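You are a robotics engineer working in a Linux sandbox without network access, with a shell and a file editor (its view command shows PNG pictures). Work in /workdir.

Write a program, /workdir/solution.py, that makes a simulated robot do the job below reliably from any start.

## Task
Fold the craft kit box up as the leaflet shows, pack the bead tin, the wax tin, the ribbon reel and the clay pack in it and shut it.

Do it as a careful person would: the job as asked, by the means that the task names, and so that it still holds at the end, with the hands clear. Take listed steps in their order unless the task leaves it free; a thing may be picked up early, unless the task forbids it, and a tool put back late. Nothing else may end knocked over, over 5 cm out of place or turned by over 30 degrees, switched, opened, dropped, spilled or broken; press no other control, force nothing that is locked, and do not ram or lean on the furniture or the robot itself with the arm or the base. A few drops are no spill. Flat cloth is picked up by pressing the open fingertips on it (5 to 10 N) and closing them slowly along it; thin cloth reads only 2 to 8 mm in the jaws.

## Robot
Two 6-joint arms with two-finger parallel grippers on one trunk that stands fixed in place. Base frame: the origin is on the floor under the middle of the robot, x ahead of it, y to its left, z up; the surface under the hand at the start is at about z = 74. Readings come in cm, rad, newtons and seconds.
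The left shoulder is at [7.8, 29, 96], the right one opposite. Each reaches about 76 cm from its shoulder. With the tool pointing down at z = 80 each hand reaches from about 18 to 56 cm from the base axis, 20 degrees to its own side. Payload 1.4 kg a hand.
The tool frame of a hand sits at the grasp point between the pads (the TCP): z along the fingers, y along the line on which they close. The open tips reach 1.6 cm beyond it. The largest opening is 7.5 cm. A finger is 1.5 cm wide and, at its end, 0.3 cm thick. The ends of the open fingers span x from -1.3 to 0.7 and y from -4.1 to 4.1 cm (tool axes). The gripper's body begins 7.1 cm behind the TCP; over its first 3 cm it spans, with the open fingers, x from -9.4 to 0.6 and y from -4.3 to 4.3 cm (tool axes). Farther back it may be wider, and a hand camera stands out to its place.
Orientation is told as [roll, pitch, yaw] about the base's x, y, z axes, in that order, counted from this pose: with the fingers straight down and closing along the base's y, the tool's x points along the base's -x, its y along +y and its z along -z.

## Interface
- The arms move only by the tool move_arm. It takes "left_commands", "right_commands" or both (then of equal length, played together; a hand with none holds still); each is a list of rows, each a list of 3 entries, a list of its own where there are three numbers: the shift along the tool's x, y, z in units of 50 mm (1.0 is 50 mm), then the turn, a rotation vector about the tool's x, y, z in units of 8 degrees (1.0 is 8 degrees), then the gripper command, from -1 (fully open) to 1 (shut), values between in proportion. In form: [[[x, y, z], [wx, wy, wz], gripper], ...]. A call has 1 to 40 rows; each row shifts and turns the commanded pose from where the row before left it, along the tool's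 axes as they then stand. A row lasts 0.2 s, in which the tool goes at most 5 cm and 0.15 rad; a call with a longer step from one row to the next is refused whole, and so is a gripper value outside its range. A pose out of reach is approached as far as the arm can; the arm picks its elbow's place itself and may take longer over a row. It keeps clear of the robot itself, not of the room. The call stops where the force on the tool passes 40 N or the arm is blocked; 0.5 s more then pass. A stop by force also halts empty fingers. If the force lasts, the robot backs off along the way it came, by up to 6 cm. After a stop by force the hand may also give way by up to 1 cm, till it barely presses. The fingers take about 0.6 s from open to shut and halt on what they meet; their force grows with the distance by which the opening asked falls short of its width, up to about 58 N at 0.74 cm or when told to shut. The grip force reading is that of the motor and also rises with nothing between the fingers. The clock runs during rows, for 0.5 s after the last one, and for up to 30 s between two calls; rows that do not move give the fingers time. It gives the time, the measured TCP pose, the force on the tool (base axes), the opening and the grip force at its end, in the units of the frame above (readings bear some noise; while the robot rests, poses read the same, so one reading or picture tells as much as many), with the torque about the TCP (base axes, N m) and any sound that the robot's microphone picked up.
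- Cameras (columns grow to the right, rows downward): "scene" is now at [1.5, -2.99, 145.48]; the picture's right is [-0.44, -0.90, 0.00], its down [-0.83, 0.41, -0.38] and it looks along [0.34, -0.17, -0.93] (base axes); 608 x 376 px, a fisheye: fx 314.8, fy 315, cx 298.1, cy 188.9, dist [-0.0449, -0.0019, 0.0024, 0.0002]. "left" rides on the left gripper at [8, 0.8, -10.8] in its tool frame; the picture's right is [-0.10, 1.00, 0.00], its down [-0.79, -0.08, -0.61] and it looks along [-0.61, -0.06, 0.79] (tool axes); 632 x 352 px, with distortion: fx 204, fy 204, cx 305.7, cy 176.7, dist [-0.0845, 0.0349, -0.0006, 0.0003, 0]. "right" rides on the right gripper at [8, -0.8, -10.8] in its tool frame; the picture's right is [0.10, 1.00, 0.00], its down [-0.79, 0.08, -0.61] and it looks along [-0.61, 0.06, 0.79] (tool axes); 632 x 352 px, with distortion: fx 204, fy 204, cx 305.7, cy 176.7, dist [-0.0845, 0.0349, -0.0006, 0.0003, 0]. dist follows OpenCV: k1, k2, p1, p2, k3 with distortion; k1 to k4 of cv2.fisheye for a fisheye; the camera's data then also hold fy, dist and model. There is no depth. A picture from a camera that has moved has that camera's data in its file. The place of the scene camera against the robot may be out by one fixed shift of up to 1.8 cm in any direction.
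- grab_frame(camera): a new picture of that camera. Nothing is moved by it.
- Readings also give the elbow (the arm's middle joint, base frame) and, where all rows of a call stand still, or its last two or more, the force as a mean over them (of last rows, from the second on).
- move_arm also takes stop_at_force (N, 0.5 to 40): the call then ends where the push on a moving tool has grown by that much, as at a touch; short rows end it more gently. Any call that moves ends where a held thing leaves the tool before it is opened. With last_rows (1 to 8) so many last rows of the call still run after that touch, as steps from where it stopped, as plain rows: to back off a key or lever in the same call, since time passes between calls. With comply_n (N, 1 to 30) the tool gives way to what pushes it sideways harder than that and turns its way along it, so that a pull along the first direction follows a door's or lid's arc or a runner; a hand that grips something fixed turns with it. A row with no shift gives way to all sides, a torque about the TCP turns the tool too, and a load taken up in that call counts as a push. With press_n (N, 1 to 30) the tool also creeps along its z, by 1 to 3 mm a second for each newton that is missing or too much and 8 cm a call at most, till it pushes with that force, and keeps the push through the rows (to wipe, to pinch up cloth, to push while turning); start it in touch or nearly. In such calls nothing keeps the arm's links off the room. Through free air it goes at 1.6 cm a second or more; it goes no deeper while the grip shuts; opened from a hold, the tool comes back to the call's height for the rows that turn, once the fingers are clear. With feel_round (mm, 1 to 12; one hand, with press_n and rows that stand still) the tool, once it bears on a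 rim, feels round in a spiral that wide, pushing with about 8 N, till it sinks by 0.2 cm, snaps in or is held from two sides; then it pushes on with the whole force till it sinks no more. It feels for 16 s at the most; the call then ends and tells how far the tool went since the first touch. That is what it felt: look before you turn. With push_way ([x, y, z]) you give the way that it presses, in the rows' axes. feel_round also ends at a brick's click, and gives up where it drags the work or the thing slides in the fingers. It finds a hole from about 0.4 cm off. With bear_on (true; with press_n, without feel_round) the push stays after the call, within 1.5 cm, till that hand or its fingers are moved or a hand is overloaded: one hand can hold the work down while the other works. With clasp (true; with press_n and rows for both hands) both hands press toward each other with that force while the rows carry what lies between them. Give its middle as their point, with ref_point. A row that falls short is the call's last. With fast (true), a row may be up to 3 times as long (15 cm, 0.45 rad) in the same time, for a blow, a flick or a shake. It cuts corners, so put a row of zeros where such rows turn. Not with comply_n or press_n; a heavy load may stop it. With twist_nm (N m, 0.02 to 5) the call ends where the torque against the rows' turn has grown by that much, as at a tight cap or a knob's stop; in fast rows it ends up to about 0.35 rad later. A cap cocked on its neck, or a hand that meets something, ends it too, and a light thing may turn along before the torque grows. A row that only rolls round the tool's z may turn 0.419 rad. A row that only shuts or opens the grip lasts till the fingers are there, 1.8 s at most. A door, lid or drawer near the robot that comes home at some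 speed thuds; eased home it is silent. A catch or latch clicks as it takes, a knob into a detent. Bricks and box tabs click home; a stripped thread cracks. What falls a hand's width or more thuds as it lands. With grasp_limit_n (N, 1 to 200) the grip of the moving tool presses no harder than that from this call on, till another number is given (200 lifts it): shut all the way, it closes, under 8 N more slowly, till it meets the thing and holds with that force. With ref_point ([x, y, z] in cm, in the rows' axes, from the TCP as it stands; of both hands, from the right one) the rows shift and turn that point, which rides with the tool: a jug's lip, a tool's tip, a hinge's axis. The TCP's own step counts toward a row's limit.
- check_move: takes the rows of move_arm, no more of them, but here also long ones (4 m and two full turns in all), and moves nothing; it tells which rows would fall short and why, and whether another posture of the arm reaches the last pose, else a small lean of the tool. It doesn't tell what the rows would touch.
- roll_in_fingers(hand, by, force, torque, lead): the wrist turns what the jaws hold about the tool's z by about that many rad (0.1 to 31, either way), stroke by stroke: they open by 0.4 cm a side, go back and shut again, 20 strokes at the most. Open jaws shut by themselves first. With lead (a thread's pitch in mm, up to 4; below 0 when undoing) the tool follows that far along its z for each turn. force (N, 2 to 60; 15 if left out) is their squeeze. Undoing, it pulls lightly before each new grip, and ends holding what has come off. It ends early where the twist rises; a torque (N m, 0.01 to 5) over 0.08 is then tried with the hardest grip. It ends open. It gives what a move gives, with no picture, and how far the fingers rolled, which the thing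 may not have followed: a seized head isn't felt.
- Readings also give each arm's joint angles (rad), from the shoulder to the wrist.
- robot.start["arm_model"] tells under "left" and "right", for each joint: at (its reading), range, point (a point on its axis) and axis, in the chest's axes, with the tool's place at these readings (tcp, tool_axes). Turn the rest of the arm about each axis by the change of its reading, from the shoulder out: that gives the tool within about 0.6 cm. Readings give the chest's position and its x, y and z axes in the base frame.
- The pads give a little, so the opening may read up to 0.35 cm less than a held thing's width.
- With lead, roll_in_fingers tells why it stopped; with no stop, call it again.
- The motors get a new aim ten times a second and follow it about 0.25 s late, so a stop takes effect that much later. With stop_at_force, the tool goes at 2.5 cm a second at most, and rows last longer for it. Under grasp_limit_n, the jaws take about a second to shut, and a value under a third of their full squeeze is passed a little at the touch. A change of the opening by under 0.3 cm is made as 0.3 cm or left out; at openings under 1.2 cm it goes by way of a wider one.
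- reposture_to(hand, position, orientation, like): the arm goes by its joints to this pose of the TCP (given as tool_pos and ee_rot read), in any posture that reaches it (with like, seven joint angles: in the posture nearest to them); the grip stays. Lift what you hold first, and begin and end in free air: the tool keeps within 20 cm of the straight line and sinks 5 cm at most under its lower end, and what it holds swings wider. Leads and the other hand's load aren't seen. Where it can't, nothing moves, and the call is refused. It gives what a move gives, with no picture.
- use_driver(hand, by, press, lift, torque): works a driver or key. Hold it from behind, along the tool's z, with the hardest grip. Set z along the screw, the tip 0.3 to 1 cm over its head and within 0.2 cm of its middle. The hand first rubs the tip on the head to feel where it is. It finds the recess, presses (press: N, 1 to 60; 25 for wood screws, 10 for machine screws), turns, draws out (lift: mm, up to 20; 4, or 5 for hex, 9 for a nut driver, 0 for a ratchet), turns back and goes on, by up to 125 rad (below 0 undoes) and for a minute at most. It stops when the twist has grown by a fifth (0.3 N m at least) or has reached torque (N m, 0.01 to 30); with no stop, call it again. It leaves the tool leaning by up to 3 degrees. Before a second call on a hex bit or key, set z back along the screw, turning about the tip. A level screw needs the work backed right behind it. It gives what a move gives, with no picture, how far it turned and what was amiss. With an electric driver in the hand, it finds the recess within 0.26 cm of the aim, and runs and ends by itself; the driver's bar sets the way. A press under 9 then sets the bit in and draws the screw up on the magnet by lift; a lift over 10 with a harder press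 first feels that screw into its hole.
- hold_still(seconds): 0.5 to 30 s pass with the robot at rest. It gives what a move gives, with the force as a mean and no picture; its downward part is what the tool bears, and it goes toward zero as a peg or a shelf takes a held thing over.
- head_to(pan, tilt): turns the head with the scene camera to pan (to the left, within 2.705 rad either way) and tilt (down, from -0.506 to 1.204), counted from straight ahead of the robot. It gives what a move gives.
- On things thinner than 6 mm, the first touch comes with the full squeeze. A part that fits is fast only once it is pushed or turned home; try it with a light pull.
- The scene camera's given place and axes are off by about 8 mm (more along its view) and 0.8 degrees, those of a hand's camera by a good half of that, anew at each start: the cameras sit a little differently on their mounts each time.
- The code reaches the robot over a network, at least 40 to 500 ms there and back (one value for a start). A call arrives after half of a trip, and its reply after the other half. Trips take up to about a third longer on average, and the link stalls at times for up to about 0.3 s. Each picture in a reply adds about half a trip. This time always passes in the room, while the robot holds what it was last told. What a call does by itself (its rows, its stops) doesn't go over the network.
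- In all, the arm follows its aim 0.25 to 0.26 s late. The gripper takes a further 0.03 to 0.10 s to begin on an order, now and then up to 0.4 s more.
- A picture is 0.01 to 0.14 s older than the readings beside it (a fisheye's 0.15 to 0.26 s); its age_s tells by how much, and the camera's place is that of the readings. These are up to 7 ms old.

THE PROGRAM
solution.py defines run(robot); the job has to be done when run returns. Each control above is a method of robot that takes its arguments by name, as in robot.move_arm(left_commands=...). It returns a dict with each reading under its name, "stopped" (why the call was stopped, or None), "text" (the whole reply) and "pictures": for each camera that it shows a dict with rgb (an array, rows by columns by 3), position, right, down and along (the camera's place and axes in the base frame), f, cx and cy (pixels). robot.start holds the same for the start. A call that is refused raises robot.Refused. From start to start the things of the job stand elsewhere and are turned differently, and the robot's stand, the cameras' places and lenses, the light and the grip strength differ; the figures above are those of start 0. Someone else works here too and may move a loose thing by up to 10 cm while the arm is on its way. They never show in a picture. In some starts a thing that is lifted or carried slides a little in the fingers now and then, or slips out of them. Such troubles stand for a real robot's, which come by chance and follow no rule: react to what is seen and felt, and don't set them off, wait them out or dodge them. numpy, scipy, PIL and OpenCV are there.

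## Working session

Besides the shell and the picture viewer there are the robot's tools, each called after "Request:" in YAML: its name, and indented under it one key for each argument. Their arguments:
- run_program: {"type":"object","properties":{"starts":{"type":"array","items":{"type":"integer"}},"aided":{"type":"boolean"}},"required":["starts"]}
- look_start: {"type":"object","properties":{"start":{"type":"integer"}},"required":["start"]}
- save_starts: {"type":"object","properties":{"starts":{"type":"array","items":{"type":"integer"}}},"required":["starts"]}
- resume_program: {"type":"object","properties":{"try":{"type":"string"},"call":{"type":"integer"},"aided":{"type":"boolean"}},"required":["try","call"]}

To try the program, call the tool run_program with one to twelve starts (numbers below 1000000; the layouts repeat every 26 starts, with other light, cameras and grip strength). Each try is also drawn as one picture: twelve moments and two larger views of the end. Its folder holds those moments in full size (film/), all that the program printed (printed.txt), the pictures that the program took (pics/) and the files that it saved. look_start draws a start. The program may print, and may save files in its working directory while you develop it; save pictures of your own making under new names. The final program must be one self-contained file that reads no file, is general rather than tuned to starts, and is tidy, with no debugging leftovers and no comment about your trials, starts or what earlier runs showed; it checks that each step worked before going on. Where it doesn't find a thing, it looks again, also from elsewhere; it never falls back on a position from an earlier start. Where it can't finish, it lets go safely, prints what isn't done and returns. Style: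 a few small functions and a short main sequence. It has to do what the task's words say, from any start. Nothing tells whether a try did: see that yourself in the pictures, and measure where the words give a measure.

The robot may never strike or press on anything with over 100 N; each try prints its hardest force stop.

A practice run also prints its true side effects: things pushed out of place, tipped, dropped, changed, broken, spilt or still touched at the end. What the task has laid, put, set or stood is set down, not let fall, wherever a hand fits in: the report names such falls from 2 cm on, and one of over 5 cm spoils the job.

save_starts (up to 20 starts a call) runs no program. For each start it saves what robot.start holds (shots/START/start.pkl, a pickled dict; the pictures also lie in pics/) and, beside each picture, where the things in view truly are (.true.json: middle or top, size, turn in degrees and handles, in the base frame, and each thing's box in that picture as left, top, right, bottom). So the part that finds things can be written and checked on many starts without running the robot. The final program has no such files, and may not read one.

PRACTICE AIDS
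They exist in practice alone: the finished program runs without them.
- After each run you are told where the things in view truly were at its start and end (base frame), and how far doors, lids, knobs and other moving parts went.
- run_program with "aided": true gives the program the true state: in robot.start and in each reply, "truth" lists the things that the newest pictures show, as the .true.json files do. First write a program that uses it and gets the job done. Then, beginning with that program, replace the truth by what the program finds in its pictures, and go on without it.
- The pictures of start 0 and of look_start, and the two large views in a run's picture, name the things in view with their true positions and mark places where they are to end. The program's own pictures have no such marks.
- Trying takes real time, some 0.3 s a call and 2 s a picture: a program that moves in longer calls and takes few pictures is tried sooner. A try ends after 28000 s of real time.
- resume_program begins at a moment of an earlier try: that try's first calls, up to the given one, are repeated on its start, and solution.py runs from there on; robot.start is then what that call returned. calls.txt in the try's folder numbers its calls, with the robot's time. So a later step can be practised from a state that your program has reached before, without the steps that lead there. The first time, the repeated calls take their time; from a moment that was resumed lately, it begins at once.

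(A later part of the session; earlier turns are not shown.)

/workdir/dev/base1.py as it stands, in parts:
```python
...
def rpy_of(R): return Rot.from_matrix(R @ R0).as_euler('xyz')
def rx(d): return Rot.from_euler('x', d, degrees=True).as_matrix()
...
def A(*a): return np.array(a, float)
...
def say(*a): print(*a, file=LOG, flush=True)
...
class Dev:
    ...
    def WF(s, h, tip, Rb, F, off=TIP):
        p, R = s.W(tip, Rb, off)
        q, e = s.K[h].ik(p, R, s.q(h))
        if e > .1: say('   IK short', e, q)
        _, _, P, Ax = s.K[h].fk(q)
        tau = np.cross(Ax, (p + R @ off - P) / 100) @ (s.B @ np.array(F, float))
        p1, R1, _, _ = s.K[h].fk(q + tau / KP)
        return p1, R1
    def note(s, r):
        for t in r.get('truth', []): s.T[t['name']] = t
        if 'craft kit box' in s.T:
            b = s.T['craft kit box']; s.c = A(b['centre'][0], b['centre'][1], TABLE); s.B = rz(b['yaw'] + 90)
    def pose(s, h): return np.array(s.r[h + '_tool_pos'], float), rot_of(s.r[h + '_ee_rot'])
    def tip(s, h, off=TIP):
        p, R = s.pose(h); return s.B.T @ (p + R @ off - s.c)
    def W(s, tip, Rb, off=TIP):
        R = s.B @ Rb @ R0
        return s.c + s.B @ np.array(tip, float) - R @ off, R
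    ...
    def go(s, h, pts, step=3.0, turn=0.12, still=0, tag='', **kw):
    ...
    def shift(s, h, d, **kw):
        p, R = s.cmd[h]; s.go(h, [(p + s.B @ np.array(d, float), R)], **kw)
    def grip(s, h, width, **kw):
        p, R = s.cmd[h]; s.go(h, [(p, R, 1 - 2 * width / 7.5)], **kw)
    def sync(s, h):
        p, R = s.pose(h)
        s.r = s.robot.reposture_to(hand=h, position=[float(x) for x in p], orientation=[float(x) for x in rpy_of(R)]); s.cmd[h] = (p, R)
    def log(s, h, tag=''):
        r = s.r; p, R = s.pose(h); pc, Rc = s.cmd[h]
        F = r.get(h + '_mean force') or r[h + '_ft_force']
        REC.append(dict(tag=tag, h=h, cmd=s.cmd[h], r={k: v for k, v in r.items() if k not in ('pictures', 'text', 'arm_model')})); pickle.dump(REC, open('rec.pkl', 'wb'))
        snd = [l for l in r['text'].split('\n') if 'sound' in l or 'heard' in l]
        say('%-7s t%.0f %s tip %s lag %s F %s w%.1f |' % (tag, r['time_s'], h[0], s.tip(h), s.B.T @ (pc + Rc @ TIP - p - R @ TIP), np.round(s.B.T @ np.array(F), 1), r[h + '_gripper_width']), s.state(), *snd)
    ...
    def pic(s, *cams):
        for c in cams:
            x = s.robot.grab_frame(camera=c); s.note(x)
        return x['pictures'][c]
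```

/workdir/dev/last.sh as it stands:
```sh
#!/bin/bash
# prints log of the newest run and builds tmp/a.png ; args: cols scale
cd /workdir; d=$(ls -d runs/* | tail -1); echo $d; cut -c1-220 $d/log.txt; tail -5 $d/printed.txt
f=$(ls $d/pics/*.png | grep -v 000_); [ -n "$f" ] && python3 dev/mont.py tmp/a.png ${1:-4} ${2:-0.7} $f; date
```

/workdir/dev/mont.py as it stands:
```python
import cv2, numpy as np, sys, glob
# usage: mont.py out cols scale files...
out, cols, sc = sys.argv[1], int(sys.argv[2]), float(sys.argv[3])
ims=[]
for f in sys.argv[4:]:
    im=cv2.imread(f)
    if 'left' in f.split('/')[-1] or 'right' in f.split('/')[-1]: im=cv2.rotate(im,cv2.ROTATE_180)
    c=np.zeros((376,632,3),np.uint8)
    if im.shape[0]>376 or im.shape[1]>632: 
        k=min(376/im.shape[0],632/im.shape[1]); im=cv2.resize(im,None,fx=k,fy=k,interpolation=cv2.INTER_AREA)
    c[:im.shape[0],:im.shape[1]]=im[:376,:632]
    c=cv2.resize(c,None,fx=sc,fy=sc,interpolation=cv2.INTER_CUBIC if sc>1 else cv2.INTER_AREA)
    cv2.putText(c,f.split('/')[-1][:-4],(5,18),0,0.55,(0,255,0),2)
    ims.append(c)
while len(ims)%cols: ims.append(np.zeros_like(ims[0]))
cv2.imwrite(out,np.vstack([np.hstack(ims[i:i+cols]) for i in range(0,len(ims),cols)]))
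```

View /workdir/tmp/a.png

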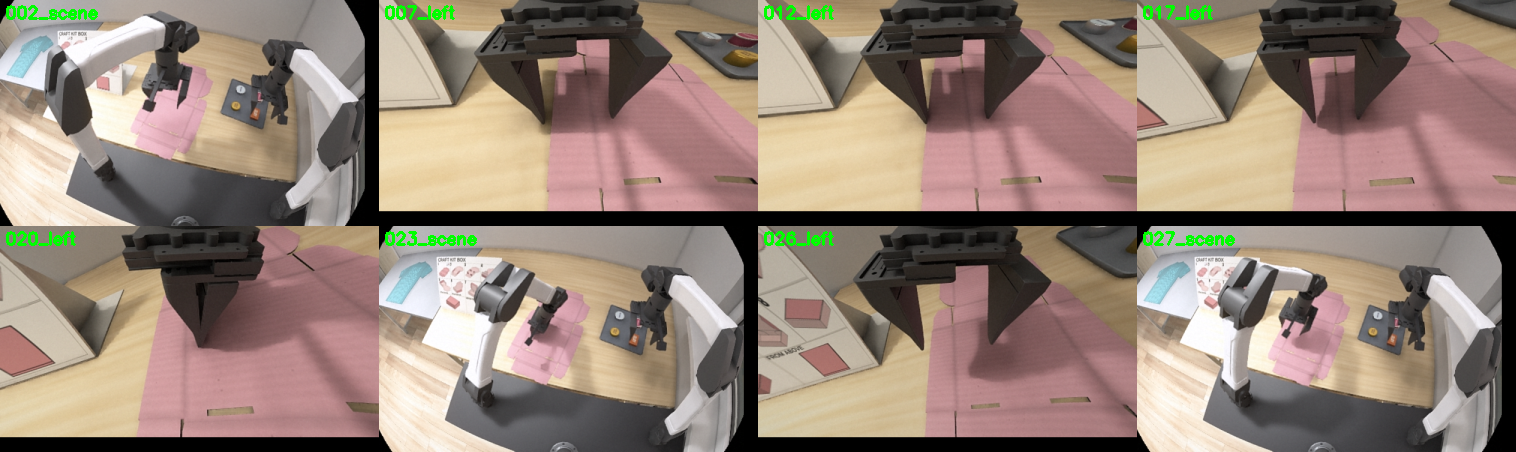

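```bash
cd /workdir/dev; cat > e13.py <<'EOF'
def run(robot):
    D = Dev(robot)
    robot.head_to(pan=0.25, tilt=1.1); D.pic('scene')
    H = 'left'; s = 1
    for S, N in ((20, 28), (35, 30)):
        u = 0; w = 7.5
        out = A(-.3, s * w / 2, 1.6); inn = A(-.3, -s * w / 2, 1.6)
        OR = rx(-s * 7)
        D.go(H, [D.W([u, s * 14.5, 6], OR, out) + (-1,)])
        D.go(H, [D.W([u, s * 14.5, 1.5], OR, out), D.WF(H, [u, s * 14.5, 0], OR, [0, 0, -8], out)], step=1, still=2, tag='table')
        t0 = D.tip(H, inn); t0[2] = .3
        D.go(H, [D.WF(H, t0, rx(-s * 2), [0, 0, -N], inn)], step=.4, still=2, tag='press')
        say(D.tip(H, out), D.tip(H, inn))
        D.grip(H, 0, still=1, tag='squeeze', grasp_limit_n=S)
        t0 = D.tip(H, A(-.3, -s * D.r[H + '_gripper_width'] / 2, 1.6)); t0[2] = .3
        for a in [4, 8, 12, 16, 20, 25, 30, 35, 40]:
            w = D.r[H + '_gripper_width']; out = A(-.3, s * w / 2, 1.6); inn = A(-.3, -s * w / 2, 1.6)
            if w < 2: break
            D.go(H, [D.WF(H, t0, rx(s * a), [0, 0, -N], inn)], step=1, turn=.08, tag='a%d' % a)
            say('   ', D.tip(H, out), D.tip(H, inn), D.r[H + '_grip_force'], np.degrees(rpy_of(D.B.T @ D.pose(H)[1])))
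            if a in (12, 20, 30, 40): D.pic(H)
        D.pic('scene')
        D.shift(H, [0, 0, 5], tag='up')
        D.grip(H, 7.5, still=1, tag='open')
        D.shift(H, [0, 0, 8], tag='up')
        D.pic(H, 'scene')
        D.r = robot.hold_still(seconds=4); D.note(D.r); D.log(H, 'wait')
        if D.T['craft kit box left side']['now'] > 5: break
EOF
cat base1.py e13.py > ../solution.py
```

```text
(no output)
```

Request:
run_program:
  starts: [0]
  aided: true

```text
start 0: the program ran to its end; ended at 44 s after 26 calls; force stops 0; side effects: none; picture: runs/015_start0/film.png
truly, at the start (base frame, cm): craft kit box middle [37.7, 16.8, 74.1], turned -98.0 degrees; bead tin middle [58.1, -12.1, 75.3], turned 171.0 degrees; craft kit box inside top [37.9, 16.8, 74.3], turned -98.0 degrees; wax tin middle [48.6, -10.6, 75.3], turned 171.0 degrees; ribbon reel middle [56.5, -21.6, 75.3], turned 171.0 degrees; clay pack middle [47.0, -20.1, 75.3], turned 171.0 degrees; craft kit box front wall middle [27.7, 18.3, 74.1], turned to -0.0 degrees (shut 90.0, open 0.0); craft kit box wall top middle [25.0, 18.6, 74.1], turned to -0.0 degrees (shut 90.0, open 0.0); craft kit box right front ear middle [26.0, 7.3, 74.1], turned to -0.0 degrees (shut 90.0, open 0.0); craft kit box inner wall middle [22.3, 19.0, 74.1], turned to -0.0 degrees (shut 90.0, open 0.0); craft kit box right side middle [36.2, 5.9, 74.1], turned to 0.0 degrees (shut 90.0, open 0.0); supplies tray middle [52.6, -16.1, 74.5], turned 171.0 degrees; craft kit box left front ear middle [29.1, 29.2, 74.1], turned to -0.0 degrees (shut 90.0, open 0.0); craft kit box left side middle [39.3, 27.8, 74.1], turned to 0.0 degrees (shut 90.0, open 0.0); craft kit box back wall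 middle [47.7, 15.4, 74.1], turned to -0.0 degrees (shut 90.0, open 0.0); craft kit box right back ear middle [46.1, 4.5, 74.1], turned to 0.0 degrees (shut 90.0, open 0.0)
truly, at the end (base frame, cm): craft kit box middle [38.0, 14.5, 74.2], turned -92.0 degrees; bead tin middle [58.1, -12.1, 75.3], turned 171.0 degrees; craft kit box inside top [38.2, 14.5, 74.3], turned -92.0 degrees; wax tin middle [48.6, -10.6, 75.3], turned 171.0 degrees; ribbon reel middle [56.5, -21.6, 75.3], turned 171.0 degrees; clay pack middle [47.0, -20.1, 75.3], turned 171.0 degrees; craft kit box left side middle [38.4, 25.4, 74.9], turned to 19.2 degrees (shut 90.0, open 0.0); craft kit box left front ear middle [28.2, 25.8, 74.9], turned to 0.0 degrees (shut 90.0, open 0.0); craft kit box left back ear middle [48.4, 25.1, 74.9], turned to 0.0 degrees (shut 90.0, open 0.0); craft kit box front wall middle [28.0, 14.9, 74.2], turned to 0.0 degrees (shut 90.0, open 0.0); craft kit box back wall middle [48.1, 14.2, 74.2], turned to -0.0 degrees (shut 90.0, open 0.0); craft kit box wall top middle [25.2, 14.9, 74.2], turned to -0.0 degrees (shut 90.0, open 0.0); craft kit box inner wall middle [22.5, 15.0, 74.2], turned to -0.0 degrees (shut 90.0, open 0.0); craft kit box left lid wing middle [58.3, 23.9, 74.2], turned to 0.0 degrees (shut 90.0, open 0.0); craft kit box right side middle [37.7, 3.5, 74.2], turned to 0.0 degrees (shut 90.0, open 0.0); craft kit box lid middle [57.7, 13.9, 74.1], turned to 0.0 degrees (shut 90.0, open 0.0)
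truly, parts that move: craft kit box front wall turns from 90 (shut) to 0 (open) degrees: -0 at the start, -0 to 0.1 on the way, 0 at the end; craft kit box wall top turns from 90 (shut) to 0 (open) degrees: -0 at the start, -0 to -0 on the way, -0 at the end; craft kit box right front ear turns from 90 (shut) to 0 (open) degrees: -0 at the start, -0 to -0 on the way, -0 at the end; craft kit box inner wall turns from 90 (shut) to 0 (open) degrees: -0 at the start, -0 to -0 on the way, -0 at the end; craft kit box right side turns from 90 (shut) to 0 (open) degrees: 0 at the start, 0 to 0 on the way, 0 at the end; craft kit box left front ear turns from 90 (shut) to 0 (open) degrees: -0 at the start, -0 to -0 on the way, 0 at the end; craft kit box left side turns from 90 (shut) to 0 (open) degrees: 0 at the start, 0 to 43.4 on the way, 19.2 at the end; craft kit box back wall turns from 90 (shut) to 0 (open) degrees: -0 at the start, -0 to -0 on the way, -0 at the end
```

```bash
cd /workdir; dev/last.sh 4 0.6
```

```text
runs/015_start0
        t4 l tip [-1.01 10.87  6.75] lag [ 1.01 -0.09 -0.3 ] F [-1.8 -1.1 -0.1] w7.5 | box 37.7 16.8 74.1 y-8 t0 
table   t7 l tip [ 0.02 10.73  0.29] lag [-0.51 -0.28 -1.15] F [0.4 0.1 6.9] w7.5 | box 37.7 16.8 74.1 y-8 t0 
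press   t11 l tip [-0.07 10.86 -0.25] lag [-1.72  1.86 -4.04] F [-0.1 -1.8 24.5] w7.5 | box 37.7 16.8 74.1 y-8 t0 
[-0.05 14.61 -0.35] [-0.09  7.11 -0.15]
squeeze t17 l tip [-0.01 10.35 -0.26] lag [-1.71  1.98 -4.03] F [ 0.3 -1.4 24.2] w6.4 | box 37.7 17.2 74.1 y-8 t0 
a4      t18 l tip [ 0.01 10.05 -0.02] lag [-1.95  1.15 -3.87] F [ 0.4  1.1 25.9] w6.4 | box 37.7 17.2 74.1 y-8 t0 LS5
    [ 0.02 13.25  0.07] [-0.01  6.85 -0.11] 16.3 [ 1.6  -0.11 -0.31]
a8      t20 l tip [0.   9.92 0.24] lag [-1.93  0.69 -3.96] F [-0.1  0.9 26.7] w6.3 | box 37.7 17.2 74.1 y-8 t0 LS10
    [ 0.01 13.1   0.53] [-0.01  6.74 -0.06] 16.5 [ 5.27 -0.17 -0.19]
a12     t21 l tip [0.04 9.81 0.49] lag [-1.9   0.19 -4.13] F [ 0.8  1.8 26.7] w6.3 | box 37.7 17.2 74.1 y-8 t0 LS16
    [ 0.05 12.95  1.  ] [ 0.04  6.68 -0.02] 17.0 [ 9.28 -0.17 -0.08]
a16     t23 l tip [0.05 9.67 0.72] lag [-1.78 -0.3  -4.34] F [-0.2  0.6 25.5] w6.2 | box 37.7 17.2 74.1 y-8 t0 LS21
    [ 0.05 12.74  1.44] [0.05 6.6  0.01] 15.6 [13.12 -0.17 -0.02]
a20     t25 l tip [-0.    9.71  0.88] lag [-1.54 -0.98 -4.55] F [-0.5 -0.1 26.3] w5.7 | box 37.7 17.2 74.1 y-8 t0 LS26
    [-0.01 12.69  1.83] [-0.    6.74 -0.07] 9.7 [17.7  -0.11  0.04]
a25     t26 l tip [-0.08 10.2   0.95] lag [-1.16 -2.49 -4.94] F [-1.1  1.5 25.2] w4.5 | box 37.7 17.1 74.1 y-8 t0 LS27
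    [-0.07 12.8   2.11] [-0.08  7.6  -0.21] 4.7 [24.01 -0.11 -0.19]
a30     t28 l tip [-0.06  9.93  1.1 ] lag [-0.73 -3.83 -5.79] F [-0.4  3.6 26.1] w4.5 | box 37.7 17.1 74.1 y-8 t0 LS33
    [-0.05 11.88  2.22] [-0.06  7.98 -0.02] 16.7 [29.91  0.11 -0.08]
a35     t30 l tip [-0.07  9.74  1.23] lag [-0.35 -4.37 -6.39] F [ 0.1  5.3 26.3] w4.5 | box 37.7 17.1 74.1 y-8 t0 LS38
    [-0.07 11.58  2.5 ] [-0.07  7.9  -0.04] 16.4 [34.49  0.29  0.09]
a40     t31 l tip [-0.12  9.53  1.36] lag [ 0.04 -4.8  -7.08] F [-0.2  4.3 25.6] w4.5 | box 37.7 17.1 74.1 y-8 t0 LS43
    [-0.12 11.25  2.78] [-0.12  7.8  -0.06] 16.9 [39.48  0.52  0.49]
   STOP stopped in row 2 (left hand): the held thing left the tool; the commanded pose is now the measured one
up      t35 l tip [-0.2   8.98  0.86] lag [-0. -0. -0.] F [ 0.7  0.3 -0.1] w1.1 | box 38.1 14.9 74.2 y-2 t0 LS19
open    t36 l tip [-0.22 11.03  2.52] lag [ 0.02 -1.86 -1.67] F [0.5 1.7 4.8] w7.5 | box 38.1 14.7 74.1 y-2 t0 LS19
up      t38 l tip [0.32 9.85 8.11] lag [-0.43 -0.47  0.75] F [-1.3 -0.3 -0.1] w7.5 | box 38.0 14.5 74.2 y-2 t0 LS19
wait    t43 l tip [-0.07  9.9   8.27] lag [-0.04 -0.52  0.59] F [ 0.2  0.2 -0.5] w7.5 | box 38.0 14.5 74.2 y-2 t0 LS19
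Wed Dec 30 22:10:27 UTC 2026
```

```bash
cd /workdir
cat dev/geo.py | head -60; python3 - <<'EOF'
import json,glob,numpy as np
for s in range(26):
    T={}
    for f in glob.glob(f'/workdir/shots/{s}/pics/*.true.json'):
        j=json.load(open(f))
        L=j if isinstance(j,list) else j.get('things',j.get('truth'))
        for t in L: T[t['name']]=t
    b=T.get('craft kit box'); tr=T.get('supplies tray'); lf=[t for n,t in T.items() if 'leaflet' in n or 'instruc' in n]
    if not b: print(s,'no box',list(T)); continue
    c=np.array(b['centre'][:2]); a=np.radians(b['yaw']+90); u=np.array([np.cos(a),np.sin(a)]); v=np.array([-u[1],u[0]])
    rel=lambda p:np.round([(np.array(p[:2])-c)@u,(np.array(p[:2])-c)@v]).astype(int)
    print(s,np.round(c).astype(int),int((b['yaw']+90+180)%360-180),'L',rel([6,30]),'R',rel([6,-30]),'tray',tr and (np.round(tr['centre'][:2]).astype(int),rel(tr['centre']),int((tr['yaw']-b['yaw'])%90)),[ (rel(t['centre'])) for t in lf], [n for n in T if 'craft' not in n and n not in ('bead tin','wax tin','ribbon reel','clay pack','supplies tray')])
EOF
```

```text
import json, numpy as np, collections
np.set_printoptions(precision=2, suppress=True, linewidth=200)
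acc=collections.defaultdict(list)
for s in range(26):
    T={}
    for c in ['scene','left','right']:
        for t in json.load(open(f'shots/{s}/pics/000_{c}.true.json'))['things']: T[t['name']]=t
    b=T['craft kit box']; c=np.array(b['centre']); a=np.radians(b['yaw']+90)
    R=np.array([[np.cos(a),-np.sin(a),0],[np.sin(a),np.cos(a),0],[0,0,1]])
    for n,t in T.items():
        if n.startswith('craft kit box '):
            for k in ['centre','pivot','top']:
                if k in t: acc[n[14:],k].append(R.T@(np.array(t[k])-c))
            for h in t.get('handles',[]): acc[n[14:],'handle'].append(R.T@(np.array(h)-c))
    it=[T[n]['centre'] for n in ['bead tin','wax tin','ribbon reel','clay pack'] if n in T]
    print(s,c[:2],b['yaw']+90,'items',np.mean(it,0)[:2],len(it),T['clay pack']['yaw'],'rel',(R.T@(np.mean(it,0)-c))[:2],'leaflet',T.get('box folding leaflet',{}).get('centre'),T.get('box folding leaflet',{}).get('yaw'),T.get('box folding leaflet',{}).get('size'), [n for n in T if not n.startswith('craft') and n not in ['bead tin','wax tin','ribbon reel','clay pack','supplies tray','box folding leaflet']])
for k,v in sorted(acc.items()): print(k,len(v),np.mean(v,0),np.std(v,0))
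0 [38 17] -8 L [-33   9] R [-25 -51] tray (array([ 53, -16]), array([ 19, -31]), 89) [] []
1 [33 11] 43 L [-7 32] R [-48 -11] tray None [] []
2 [35 14] -19 L [-32   6] R [-13 -51] tray None [] []
3 [30 14] 48 L [-4 28] R [-49 -12] tray None [] []
4 [38 19] 0 L [-32  11] R [-32 -49] tray (array([37, -9]), array([ -1, -28]), 71) [] []
5 [40 16] 9 L [-31  19] R [-41 -40] tray (array([ 48, -18]), array([  2, -35]), 59) [] []
6 [34 19] 53 L [-8 29] R [-56  -7] tray None [] []
7 [35 19] -8 L [-31   7] R [-22 -53] tray (array([ 48, -19]), array([ 18, -36]), 39) [] []
8 [45 18] -37 L [-39 -14] R [ -2 -62] tray (array([ 54, -20]), array([ 30, -24]), 89) [] []
9 [35 17] 2 L [-29  14] R [-31 -46] tray None [] []
10 [41 20] -33 L [-34 -11] R [ -2 -61] tray (array([ 41, -16]), array([ 20, -30]), 25) [] []
11 [36 20] -13 L [-31   3] R [-18 -56] tray (array([ 37, -12]), array([  8, -31]), 16) [] []
12 [42 12] 9 L [-33  24] R [-42 -35] tray (array([ 34, -20]), array([-12, -30]), 43) [] []
13 [33 12] -1 L [-27  17] R [-26 -43] tray None [] []
14 [35  8] 69 L [10 35] R [-46  13] tray None [] []
15 [39 17] 29 L [-23  27] R [-52 -25] tray None [] []
16 [37 17] -33 L [-33  -6] R [  0 -56] tray None [] []
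17 [40 12] 8 L [-31  23] R [-40 -37] tray (array([ 47, -27]), array([  1, -39]), 75) [] []
18 [32 16] -14 L [-29   8] R [-14 -50] tray None [] []
19 [48 22] -2 L [-42   7] R [-40 -53] tray (array([ 54, -11]), array([  7, -32]), 61) [] []
20 [40 16] 59 L [-5 36] R [-57   5] tray None [] []
21 [42 21] 38 L [-23  30] R [-60 -17] tray (array([57, -4]), array([ -4, -29]), 5) [] []
22 [33 11] 5 L [-25  21] R [-31 -38] tray (array([ 48, -22]), array([ 12, -35]), 35) [] []
23 [32 20] -13 L [-27   3] R [-14 -55] tray None [] []
24 [40 20] -15 L [-36   1] R [-20 -57] tray None [] []
25 [29 15] 4 L [-22  16] R [-27 -44] tray (array([ 38, -13]), array([  6, -29]), 21) [] []
```

```bash
cd /workdir; python3 dev/geo.py 2>&1 | cut -c1-170 | head -26; cat > dev/top.py <<'EOF'
import sys,json,cv2,numpy as np
def top(s,scale=3):
    j=json.load(open(f'/workdir/shots/{s}/pics/000_scene.json')); im=cv2.imread(f'/workdir/shots/{s}/pics/000_scene.png')
    X,Y=np.meshgrid(np.arange(90,-5,-1/scale),np.arange(70,-45,-1/scale),indexing='ij')
    P=np.stack([X,Y,0*X+74],-1)-np.array(j['position']); R=np.array([j['right'],j['down'],j['along']]); Q=P@R.T
    r=np.hypot(Q[...,0],Q[...,1]); th=np.arctan2(r,Q[...,2]); k=j['dist']; td=th*(1+k[0]*th**2+k[1]*th**4+k[2]*th**6+k[3]*th**8)
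    o=cv2.remap(im,(j['f']*td*Q[...,0]/r+j['cx']).astype('f'),(j['fy']*td*Q[...,1]/r+j['cy']).astype('f'),cv2.INTER_LINEAR)
    for y in (30,-30): cv2.circle(o,(int((70-y)*scale),int(84*scale)),int(47*scale),(0,255,0),1)
    cv2.putText(o,str(s),(3,15),0,.6,(0,255,255),2); return o
ims=[top(int(s)) for s in sys.argv[1:]]
cv2.imwrite('/workdir/tmp/b.png',np.vstack([np.hstack(ims[i:i+4]) for i in range(0,len(ims),4)]))
EOF
python3 dev/top.py 0 1 3 6 8 10 12 14 19 20 21 25
```

```text
0 [37.7 16.8] -8.0 items [ 52.55 -16.1 ] 4 171.0 rel [ 19.28 -30.51] leaflet None None None []
1 [33.3 11.1] 43.0 items [59.   -0.53] 4 36.0 rel [ 10.87 -26.03] leaflet None None None []
2 [34.9 14.2] -19.0 items [ 47.8 -27. ] 4 -105.0 rel [ 25.61 -34.76] leaflet None None None []
3 [29.7 14.2] 48.0 items [ 60.95 -10.03] 4 92.0 rel [  2.91 -39.43] leaflet None None None []
4 [38.1 19.3] 0.0 items [37.43 -8.62] 4 161.0 rel [ -0.67 -27.93] leaflet None None None []
5 [39.9 15.9] 9.0 items [ 47.5  -18.18] 4 68.0 rel [  2.18 -34.84] leaflet None None None []
6 [33.9 18.7] 53.0 items [61.65 -0.65] 4 -63.0 rel [  1.25 -33.81] leaflet None None None []
7 [35.3 19.2] -8.0 items [ 48.3  -18.85] 4 -149.0 rel [ 18.17 -35.87] leaflet None None None []
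8 [45.1 17.8] -37.0 items [ 54.2 -19.6] 4 142.0 rel [ 29.78 -24.39] leaflet None None None []
9 [35.2 16.8] 2.0 items [ 38.88 -12.82] 4 -148.0 rel [  2.64 -29.74] leaflet None None None []
10 [40.6 20.3] -33.0 items [ 41.4  -15.75] 4 -98.0 rel [ 20.31 -29.8 ] leaflet None None None []
11 [35.8 20.2] -13.0 items [ 36.85 -12.1 ] 4 3.0 rel [  8.29 -31.24] leaflet None None None []
12 [42.  11.6] 9.0 items [ 34.55 -20.  ] 4 -38.0 rel [-12.3  -30.05] leaflet None None None []
13 [33.1 12.2] -1.0 items [ 47.95 -21.95] 4 -39.0 rel [ 15.44 -33.89] leaflet None None None []
14 [34.9  7.7] 69.0 items [62.1 -1.4] 4 -122.0 rel [  1.25 -28.65] leaflet None None None []
15 [39.3 17.2] 29.0 items [62.2  -5.58] 4 -44.0 rel [  8.99 -31.02] leaflet None None None []
16 [36.6 17.3] -33.0 items [ 47. -20.] 4 140.0 rel [ 29.04 -25.62] leaflet None None None []
17 [40.3 11.7] 8.0 items [ 46.85 -27.18] 4 83.0 rel [  1.08 -39.41] leaflet None None None []
18 [31.8 15.6] -14.0 items [ 40.15 -13.95] 4 89.0 rel [ 15.25 -26.65] leaflet None None None []
19 [48.  21.5] -2.0 items [ 54.1 -10.8] 4 -31.0 rel [  7.22 -32.07] leaflet None None None []
20 [39.7 16. ] 59.0 items [64.8  -0.93] 4 -17.0 rel [ -1.58 -30.23] leaflet None None None []
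21 [42.5 20.7] 38.0 items [57.27 -4.3 ] 4 -137.0 rel [ -3.75 -28.8 ] leaflet None None None []
22 [33.2 11. ] 5.0 items [ 48.22 -22.38] 4 -50.0 rel [ 12.06 -34.56] leaflet None None None []
23 [31.6 20.5] -13.0 items [ 37.9  -15.75] 4 -74.0 rel [ 14.29 -33.9 ] leaflet None None None []
24 [40.4 20.2] -15.0 items [ 40.6 -15.2] 4 173.0 rel [  9.36 -34.14] leaflet None None None []
25 [29.4 15.4] 4.0 items [ 37.7  -13.12] 4 115.0 rel [  6.29 -29.03] leaflet None None None []
```

View /workdir/tmp/b.png

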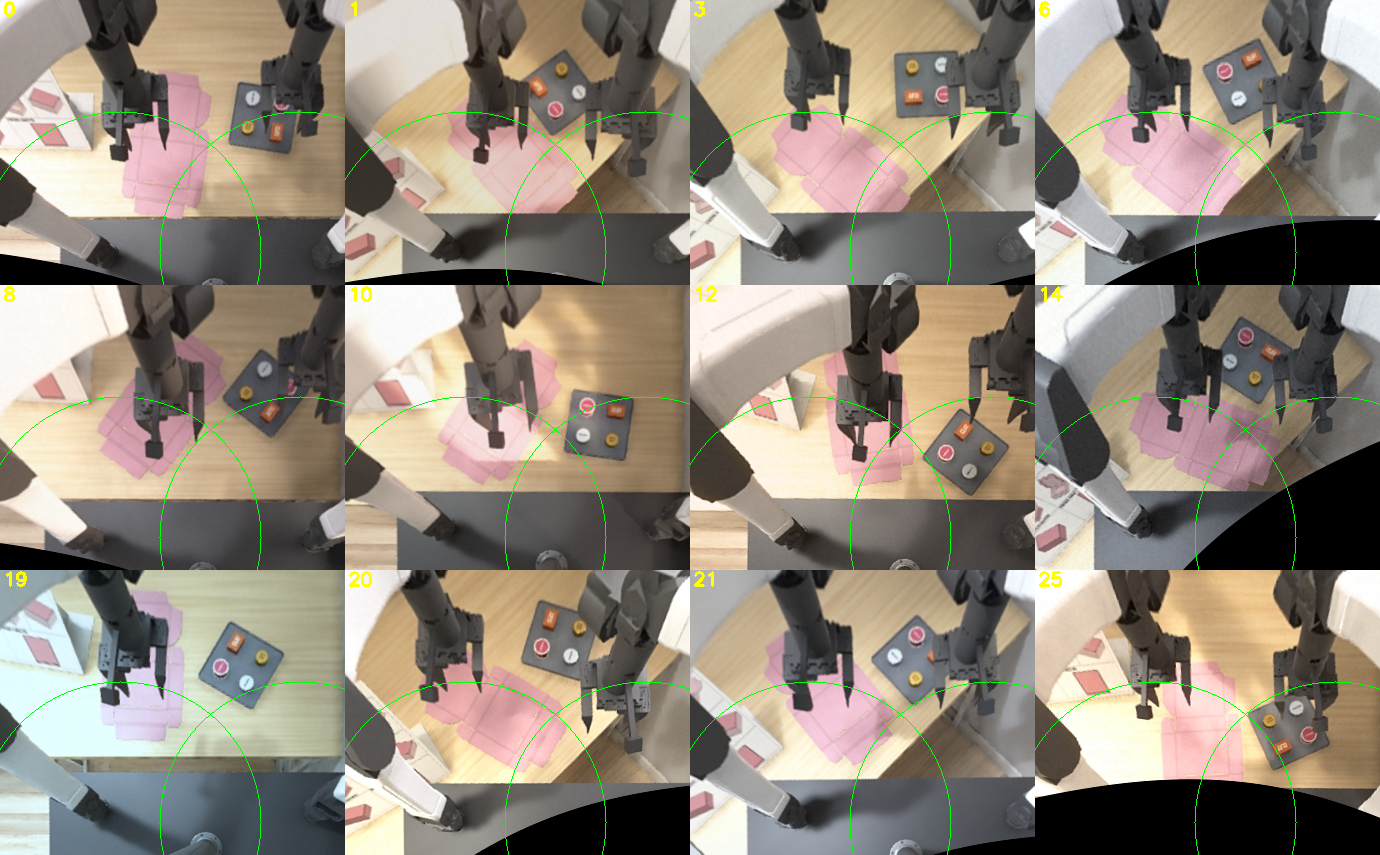

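```bash
cd /workdir/dev; tail -3 ../runs/015_start0/calls.txt | cut -c1-150; cat > e14.py <<'EOF'
def run(robot):
    D = Dev(robot)
    H = 'left'; s = 1
    D.sync(H); D.pic('scene')
    LS = lambda: D.T['craft kit box left side']['now']
    S, N = 20, 28
    for cyc in range(4):
        u = 0; w = 7.5
        out = A(-.3, s * w / 2, 1.6); inn = A(-.3, -s * w / 2, 1.6)
        ve = 8.65 + 4.8 * np.cos(np.radians(LS()))
        OR = rx(-s * 2)
        D.go(H, [D.W([u, s * (ve + .8), 6], OR, out) + (-1,)], grasp_limit_n=S)
        D.go(H, [D.W([u, s * (ve + .8), 1.5], OR, out), D.WF(H, [u, s * (ve + .8), 0], OR, [0, 0, -8], out)], step=1, tag='table')
        t0 = D.tip(H, inn); t0[2] = .3
        D.go(H, [D.WF(H, t0, rx(-s * 0), [0, 0, -N], inn)], step=.6, tag='press')
        D.grip(H, 0, tag='squeeze', grasp_limit_n=S)
        t0 = D.tip(H, A(-.3, -s * D.r[H + '_gripper_width'] / 2, 1.6)); t0[2] = .3
        for a in [8, 16, 22, 28, 35]:
            w = D.r[H + '_gripper_width']; out = A(-.3, s * w / 2, 1.6); inn = A(-.3, -s * w / 2, 1.6)
            if LS() > 112: break
            D.go(H, [D.WF(H, t0, rx(s * a), [0, 0, -N], inn)], step=1, turn=.08, tag='a%d' % a)
            say('   ', D.tip(H, inn), D.r[H + '_grip_force'], np.degrees(rpy_of(D.B.T @ D.pose(H)[1]))[0], D.r[H + '_moment'])
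        D.pic(H)
        D.grip(H, 0, still=2, tag='hard', grasp_limit_n=60)
        D.pic(H)
        w = D.r[H + '_gripper_width']; inn = A(-.3, -s * w / 2, 1.6); t0 = D.tip(H, inn)
        D.go(H, [D.WF(H, t0, rx(s * a), [0, 0, -3], inn)], step=1, tag='relax')
        D.go(H, [D.W(t0 + A(0, 0, .3), rx(0), A(-.3, -s * 3, 1.6)) + (1 - 2 * 6 / 7.5,)], step=1, tag='open')
        D.shift(H, [0, 0, 6], tag='up')
        if LS() > 80: break
    D.pic(H, 'scene')
    D.r = robot.hold_still(seconds=4); D.note(D.r); D.log(H, 'wait')
EOF
cat base1.py e14.py > ../solution.py
```

```text
24 38.1 s grab_frame
25 38.5 s grab_frame
26 43.4 s hold_still
```

Request:
resume_program:
  try: "runs/015_start0"
  call: 26
  aided: true

```text
start 0: the program ran to its end; ended at 138 s after 53 calls; force stops 2, the hardest at 47 N; side effects: none; picture: runs/016_start0/film.png
truly, at the start (base frame, cm): craft kit box middle [37.7, 16.8, 74.1], turned -98.0 degrees; bead tin middle [58.1, -12.1, 75.3], turned 171.0 degrees; craft kit box inside top [37.9, 16.8, 74.3], turned -98.0 degrees; wax tin middle [48.6, -10.6, 75.3], turned 171.0 degrees; ribbon reel middle [56.5, -21.6, 75.3], turned 171.0 degrees; clay pack middle [47.0, -20.1, 75.3], turned 171.0 degrees; craft kit box front wall middle [27.7, 18.3, 74.1], turned to -0.0 degrees (shut 90.0, open 0.0); craft kit box wall top middle [25.0, 18.6, 74.1], turned to -0.0 degrees (shut 90.0, open 0.0); craft kit box right front ear middle [26.0, 7.3, 74.1], turned to -0.0 degrees (shut 90.0, open 0.0); craft kit box inner wall middle [22.3, 19.0, 74.1], turned to -0.0 degrees (shut 90.0, open 0.0); craft kit box right side middle [36.2, 5.9, 74.1], turned to 0.0 degrees (shut 90.0, open 0.0); supplies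 tray middle [52.6, -16.1, 74.5], turned 171.0 degrees; craft kit box left front ear middle [29.1, 29.2, 74.1], turned to -0.0 degrees (shut 90.0, open 0.0); craft kit box left side middle [39.3, 27.8, 74.1], turned to 0.0 degrees (shut 90.0, open 0.0); craft kit box back wall middle [47.7, 15.4, 74.1], turned to -0.0 degrees (shut 90.0, open 0.0); craft kit box right back ear middle [46.1, 4.5, 74.1], turned to 0.0 degrees (shut 90.0, open 0.0)
truly, at the end (base frame, cm): craft kit box middle [41.3, 10.2, 74.2], turned -76.0 degrees; bead tin middle [58.1, -12.1, 75.3], turned 171.0 degrees; craft kit box inside top [41.5, 10.3, 74.3], turned -76.0 degrees; wax tin middle [48.6, -10.6, 75.3], turned 171.0 degrees; ribbon reel middle [56.5, -21.6, 75.3], turned 171.0 degrees; clay pack middle [47.0, -20.1, 75.3], turned 171.0 degrees; craft kit box left side middle [39.1, 19.2, 76.5], turned to 75.5 degrees (shut 90.0, open 0.0); craft kit box left front ear middle [29.2, 16.8, 76.5], turned to -1.1 degrees (shut 90.0, open 0.0); craft kit box left back ear middle [48.9, 21.6, 76.5], turned to -1.2 degrees (shut 90.0, open 0.0); craft kit box front wall middle [31.6, 7.8, 74.2], turned to 0.2 degrees (shut 90.0, open 0.0); craft kit box back wall middle [51.1, 12.6, 74.2], turned to 0.0 degrees (shut 90.0, open 0.0); craft kit box wall top middle [28.9, 7.2, 74.2], turned to 0.1 degrees (shut 90.0, open 0.0); craft kit box inner wall middle [26.3, 6.5, 74.2], turned to 0.2 degrees (shut 90.0, open 0.0); craft kit box left lid wing middle [58.3, 24.7, 74.2], turned to 0.6 degrees (shut 90.0, open 0.0); craft kit box right side middle [44.0, -0.5, 74.2], turned to 0.1 degrees (shut 90.0, open 0.0); craft kit box lid middle [60.4, 14.9, 74.2], turned to -0.0 degrees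 (shut 90.0, open 0.0)
truly, parts that move: craft kit box front wall turns from 90 (shut) to 0 (open) degrees: -0 at the start, -0 to 0.5 on the way, 0.2 at the end; craft kit box wall top turns from 90 (shut) to 0 (open) degrees: -0 at the start, -0 to 0.2 on the way, 0.1 at the end; craft kit box right front ear turns from 90 (shut) to 0 (open) degrees: -0 at the start, -0 to 0.3 on the way, 0 at the end; craft kit box inner wall turns from 90 (shut) to 0 (open) degrees: -0 at the start, -0 to 0.3 on the way, 0.2 at the end; craft kit box right side turns from 90 (shut) to 0 (open) degrees: 0 at the start, 0 to 0.2 on the way, 0.1 at the end; craft kit box left front ear turns from 90 (shut) to 0 (open) degrees: -0 at the start, -1.1 to -0 on the way, -1.1 at the end; craft kit box left side turns from 90 (shut) to 0 (open) degrees: 0 at the start, 0 to 134.6 on the way, 75.5 at the end; craft kit box back wall turns from 90 (shut) to 0 (open) degrees: -0 at the start, -0 to 0.1 on the way, 0 at the end
```

```bash
cd /workdir; dev/last.sh 4 0.6
```

```text
runs/016_start0
        t46 l tip [-0.32 10.67  5.57] lag [ 0.32 -0.44  0.56] F [ 1.1  0.4 -0.8] w7.5 | box 38.0 14.5 74.2 y-2 t0 LS19
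table   t49 l tip [0.03 9.97 0.  ] lag [-0.48 -0.08 -1.12] F [-0.3  0.7  4.8] w7.5 | box 38.0 14.5 74.1 y-2 t0 LS19
press   t51 l tip [-0.07  9.96 -0.24] lag [-1.96  2.42 -3.8 ] F [ 0.1  0.9 25.9] w7.5 | box 38.0 14.5 74.1 y-2 t0 LS19
squeeze t57 l tip [-0.14  9.63 -0.19] lag [-1.99  2.65 -3.85] F [ 0.1 -0.2 25. ] w6.8 | box 38.1 14.6 74.1 y-2 t0 LS20
a8      t58 l tip [-0.15  9.45  0.35] lag [-1.77  1.25 -4.04] F [-0.7  0.3 25.4] w6.3 | box 38.1 14.6 74.1 y-2 t0 LS33
    [-0.14  6.1  -0.05] 10.1 6.818197762056796 [-0.8, -0.07, 0.03]
a16     t60 l tip [-0.19  9.67  0.71] lag [-1.22 -0.48 -4.43] F [ 0.8  1.5 24.6] w5.2 | box 38.1 14.5 74.1 y-2 t0 LS43
    [-0.19  6.62 -0.15] 7.4 15.69904358658456 [-0.67, -0.05, -0.02]
a22     t62 l tip [-0.25  9.89  0.83] lag [-0.6  -2.43 -5.05] F [ 0.9  2.6 25.1] w4.3 | box 38.1 14.3 74.1 y-2 t0 LS47
    [-0.26  7.5  -0.18] 16.4 22.97560758474602 [-0.47, -0.01, 0.0]
a28     t63 l tip [-0.29  9.63  1.04] lag [ 0.04 -4.04 -6.01] F [-0.3  3.7 24.9] w4.2 | box 38.1 14.3 74.1 y-2 t0 LS54
    [-0.3   7.78 -0.03] 16.1 30.13758002388129 [-0.39, -0.23, 0.02]
a35     t65 l tip [-0.35  9.37  1.22] lag [ 0.68 -4.98 -6.98] F [ 0.1  4.9 25.2] w4.2 | box 38.1 14.3 74.1 y-2 t0 LS62
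    [-0.36  7.67 -0.04] 16.5 36.6120031088596 [-0.25, -0.07, 0.04]
hard    t67 l tip [-0.3   6.06  2.15] lag [ 0.33 -2.49 -7.91] F [-0.1 -2.4 30. ] w0.2 | box 38.5 15.1 74.1 y-1 t0 LS127 lbe-1 F0
relax   t70 l tip [-0.38  6.3   2.65] lag [ 0.16 -0.61 -1.39] F [-1.3  2.4  3.8] w0.2 | box 38.6 15.0 74.1 y0 t0 LS126 lbe-1 F0
open    t71 l tip [-0.47 10.11  1.84] lag [ 0.32 -0.54  0.55] F [ 1.4 -0.  -0.6] w6.0 | box 38.6 14.4 74.2 y1 t0 LS71 lbe-1
up      t73 l tip [0.01 9.71 7.72] lag [-0.15 -0.15  0.66] F [0.5 0.4 0.4] w6.0 | box 38.6 14.4 74.2 y1 t0 LS71 lbe-1
        t74 l tip [-0.02  7.7   6.9 ] lag [ 0.02 -0.41 -0.77] F [ 0.3  1.1 -0.8] w7.5 | box 38.6 14.4 74.2 y1 t0 LS71 lbe-1
table   t76 l tip [0.19 7.3  0.05] lag [-0.61 -0.23 -1.21] F [-0.3  0.9  4.6] w7.5 | box 38.6 14.4 74.1 y1 t0 LS70 lbe-1
press   t79 l tip [ 0.11  7.44 -0.17] lag [-2.25  2.85 -4.09] F [-0.2  1.4 24.1] w7.5 | box 38.6 14.4 74.1 y1 t0 LS70 lbe-1
squeeze t84 l tip [ 0.14  6.39 -0.18] lag [-2.38  3.7  -4.08] F [ 0.1 -0.9 24.9] w4.7 | box 38.7 14.6 74.1 y1 t0 LS90 lbe-1
a8      t86 l tip [0.12 5.87 0.18] lag [-1.69  1.58 -4.42] F [ 0.8  0.9 25.1] w4.3 | box 38.7 14.6 74.1 y1 t0 LS120 lbe-1
    [ 0.1   3.55 -0.05] 14.8 5.672282171795151 [-0.6, -0.08, -0.09]
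   STOP stopped in row 2 (left hand): the force on the tool passed its limit at 40 N (the readings are from after the stop); the commanded pose is now the measured one
hard    t88 l tip [0.15 8.13 0.34] lag [ 0.  0. -0.] F [ 0.7  0.1 25.3] w0.2 | box 39.1 13.7 74.2 y3 t0 LS101 lbe-1
relax   t89 l tip [0.19 8.11 0.3 ] lag [-0.08  0.26 -0.55] F [-1.6  0.8  2.5] w0.2 | box 39.4 13.3 74.2 y5 t0 LS105 lbe-1
open    t91 l tip [ 0.02 11.24  0.29] lag [0.05 0.1  0.33] F [0.8 0.5 3.2] w6.0 | box 39.5 13.0 74.1 y5 t0 LS72 lbe-1
up      t92 l tip [ 0.1  11.18  5.44] lag [-0.03  0.17  1.18] F [-0.1  0.2 -1. ] w6.0 | box 39.5 13.0 74.2 y5 t0 LS72 lbe-1
        t93 l tip [-0.44  7.52  5.93] lag [ 0.44 -0.31  0.2 ] F [-1.   0.6  0.4] w7.5 | box 39.5 13.0 74.2 y5 t0 LS72 lbe-1
table   t96 l tip [0.11 7.   0.03] lag [-0.5   0.09 -1.23] F [0.4 2.1 6.5] w7.5 | box 39.5 13.0 74.1 y5 t0 LS72 lbe-1
press   t98 l tip [ 0.03  7.14 -0.13] lag [-2.4   3.41 -4.33] F [-0.1  1.5 26.3] w7.5 | box 39.5 13.0 74.1 y5 t0 LS72 lbe-1
squeeze t104 l tip [ 0.14  6.12 -0.15] lag [-2.53  4.24 -4.31] F [-0.1 -0.3 25.7] w5.0 | box 39.5 13.2 74.1 y5 t0 LS91 lbe-1
a8      t106 l tip [0.16 5.54 0.18] lag [-1.7   2.13 -4.66] F [ 0.2  0.1 26.3] w4.4 | box 39.5 13.2 74.1 y5 t0 LS131 lbe-1
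    [ 0.14  3.08 -0.08] 13.2 6.016056848873644 [-0.48, -0.15, -0.09]
   STOP stopped in row 2 (left hand): the force on the tool passed its limit at 47 N (the readings are from after the stop); the commanded pose is now the measured one
hard    t108 l tip [0.15 8.07 0.38] lag [-0.  0.  0.] F [ 0.6 -0.2 24.6] w0.9 | box 39.9 12.3 74.1 y7 t0 LS96 lfe-1 lbe-1 lw1
relax   t109 l tip [-0.01  8.14  0.35] lag [-0.05  0.26 -0.55] F [-1.3  0.5  2.8] w0.2 | box 40.4 11.9 74.2 y9 t0 LS104 lfe-1 lbe-1 lw1
open    t111 l tip [ 0.18 11.04  0.33] lag [ 0.2  -0.01  0.26] F [1.2 1.3 2.5] w6.0 | box 40.4 11.5 74.1 y10 t0 LS74 lfe-1 lbe-1 lw1
up      t112 l tip [ 0.39 10.87  5.42] lag [-0.01  0.16  1.18] F [-0.   0.4 -0.8] w6.0 | box 40.4 11.5 74.2 y10 t0 LS74 lfe-1 lbe-1 lw1
        t113 l tip [-0.3   7.25  6.05] lag [ 0.3  -0.22  0.08] F [-1.6  1.4  0.1] w7.5 | box 40.4 11.5 74.2 y10 t0 LS74 lfe-1 lbe-1 lw1
table   t116 l tip [0.   6.83 0.04] lag [-0.35  0.19 -1.28] F [-0.9  2.2  7. ] w7.4 | box 40.4 11.5 74.1 y10 t0 LS74 lfe-1 lbe-1 lw1
press   t118 l tip [-0.14  6.97 -0.16] lag [-2.45  4.11 -4.48] F [ 0.1  1.5 26.5] w7.5 | box 40.4 11.5 74.1 y10 t0 LS74 lfe-1 lbe-1 lw1
squeeze t124 l tip [-0.24  6.03 -0.24] lag [-2.38  4.86 -4.4 ] F [ 0.3 -0.3 26. ] w5.1 | box 40.4 11.7 74.1 y10 t0 LS91 lfe-1 lbe-1 lw1
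a8      t126 l tip [-0.09  5.46  0.19] lag [-1.71  2.64 -4.85] F [ 0.6 -0.3 26. ] w4.6 | box 40.4 11.7 74.1 y10 t0 LS128 lfe-1 lbe-1 lw1
    [-0.12  2.93 -0.07] 14.3 5.729577951308231 [-0.57, -0.19, -0.11]
hard    t128 l tip [-0.13  8.07 -0.02] lag [-1.7   1.07 -4.64] F [ 1.2 -0.1 24.4] w0.2 | box 40.9 10.8 74.1 y12 t0 LS102 lfe-1 lbe-1 lw1
relax   t130 l tip [-0.15  8.07  0.26] lag [-0.04  0.16 -0.92] F [-2.9  1.3  4.3] w0.2 | box 41.3 10.6 74.2 y14 t0 LS105 lfe-1 lbe-1 lw1
open    t132 l tip [-0.08 11.12  0.27] lag [ 0.04  0.24 -0.  ] F [0.7 1.1 3.5] w6.0 | box 41.3 10.2 74.1 y14 t0 LS76 lfe-1 lbe-1 lw1
up      t133 l tip [-0.17 11.15  5.12] lag [0.13 0.21 1.14] F [0.3 0.1 0.3] w6.0 | box 41.3 10.2 74.2 y14 t0 LS76 lfe-1 lbe-1 lw1
wait    t138 l tip [-0.54 11.33  5.25] lag [0.5  0.03 1.02] F [-0.   0.  -0.5] w6.0 | box 41.3 10.2 74.2 y14 t0 LS76 lfe-1 lbe-1 lw1
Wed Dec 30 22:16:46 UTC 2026
```

```bash
cd /workdir
python3 - <<'EOF'
import pickle
for x in pickle.load(open('/workdir/runs/016_start0/rec.pkl','rb')):
    r=x['r']
    if x['tag'] in('hard','relax','open','up','a35'): print(x['tag'],r['left_ft_force'],r['left_moment'],r['left_ee_rot'],r['left_gripper_width'],r['left_grip_force'])
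EOF
python3 dev/mont.py tmp/a.png 3 0.8 $(ls runs/016_start0/pics/*.png | tail -11 | sed -n '2p;3p;4p;6p;10p;11p')
```

```text
a35 [0.3, 4.9, 25.2] [-0.25, -0.07, 0.04] [0.639, 0.016, -0.031] 4.17 16.5
hard [0.4, -5.9, 31.5] [0.54, 0.06, 0.05] [0.59, -0.002, -0.056] 0.23 57.7
relax [-1.3, 2.4, 3.8] [-0.02, -0.05, -0.14] [0.614, 0.005, -0.044] 0.2 58.3
open [1.4, 0.0, -0.6] [0.02, -0.01, 0.01] [0.038, 0.019, 0.019] 5.97 0.0
up [0.5, 0.4, 0.4] [0.02, -0.04, -0.01] [0.005, -0.011, 0.007] 5.97 0.1
hard [-0.5, -1.1, 3.5] [-0.03, -0.39, -0.09] [0.174, -0.009, 0.004] 0.2 57.6
relax [-1.7, 0.7, 2.5] [-0.1, -0.02, -0.14] [0.246, -0.003, 0.031] 0.2 58.1
open [0.8, 0.6, 3.2] [-0.05, -0.01, 0.03] [0.012, 0.011, 0.1] 5.97 0.1
up [-0.1, 0.2, -1.0] [-0.01, 0.03, 0.04] [0.002, -0.003, 0.092] 6.0 0.1
hard [1.1, 0.6, 3.9] [-0.04, 0.03, 0.04] [0.197, -0.011, 0.077] 0.88 0.4
relax [-1.4, 0.3, 2.8] [-0.03, -0.22, -0.06] [0.242, -0.003, 0.112] 0.2 57.5
open [1.0, 1.5, 2.5] [-0.05, -0.01, 0.02] [0.012, 0.018, 0.164] 5.95 0.0
up [-0.1, 0.4, -0.8] [0.02, -0.04, 0.01] [-0.007, 0.002, 0.155] 5.95 0.1
hard [1.9, 0.3, 25.1] [0.01, 0.05, -0.02] [0.19, -0.011, 0.155] 0.2 58.4
relax [-3.1, 0.6, 4.3] [-0.22, -0.39, -0.13] [0.248, 0.0, 0.19] 0.2 57.8
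open [0.4, 1.2, 3.5] [-0.13, -0.07, 0.08] [0.004, 0.016, 0.246] 5.97 0.1
up [0.3, 0.2, 0.3] [0.05, 0.0, 0.0] [-0.009, 0.004, 0.239] 5.97 0.0
```

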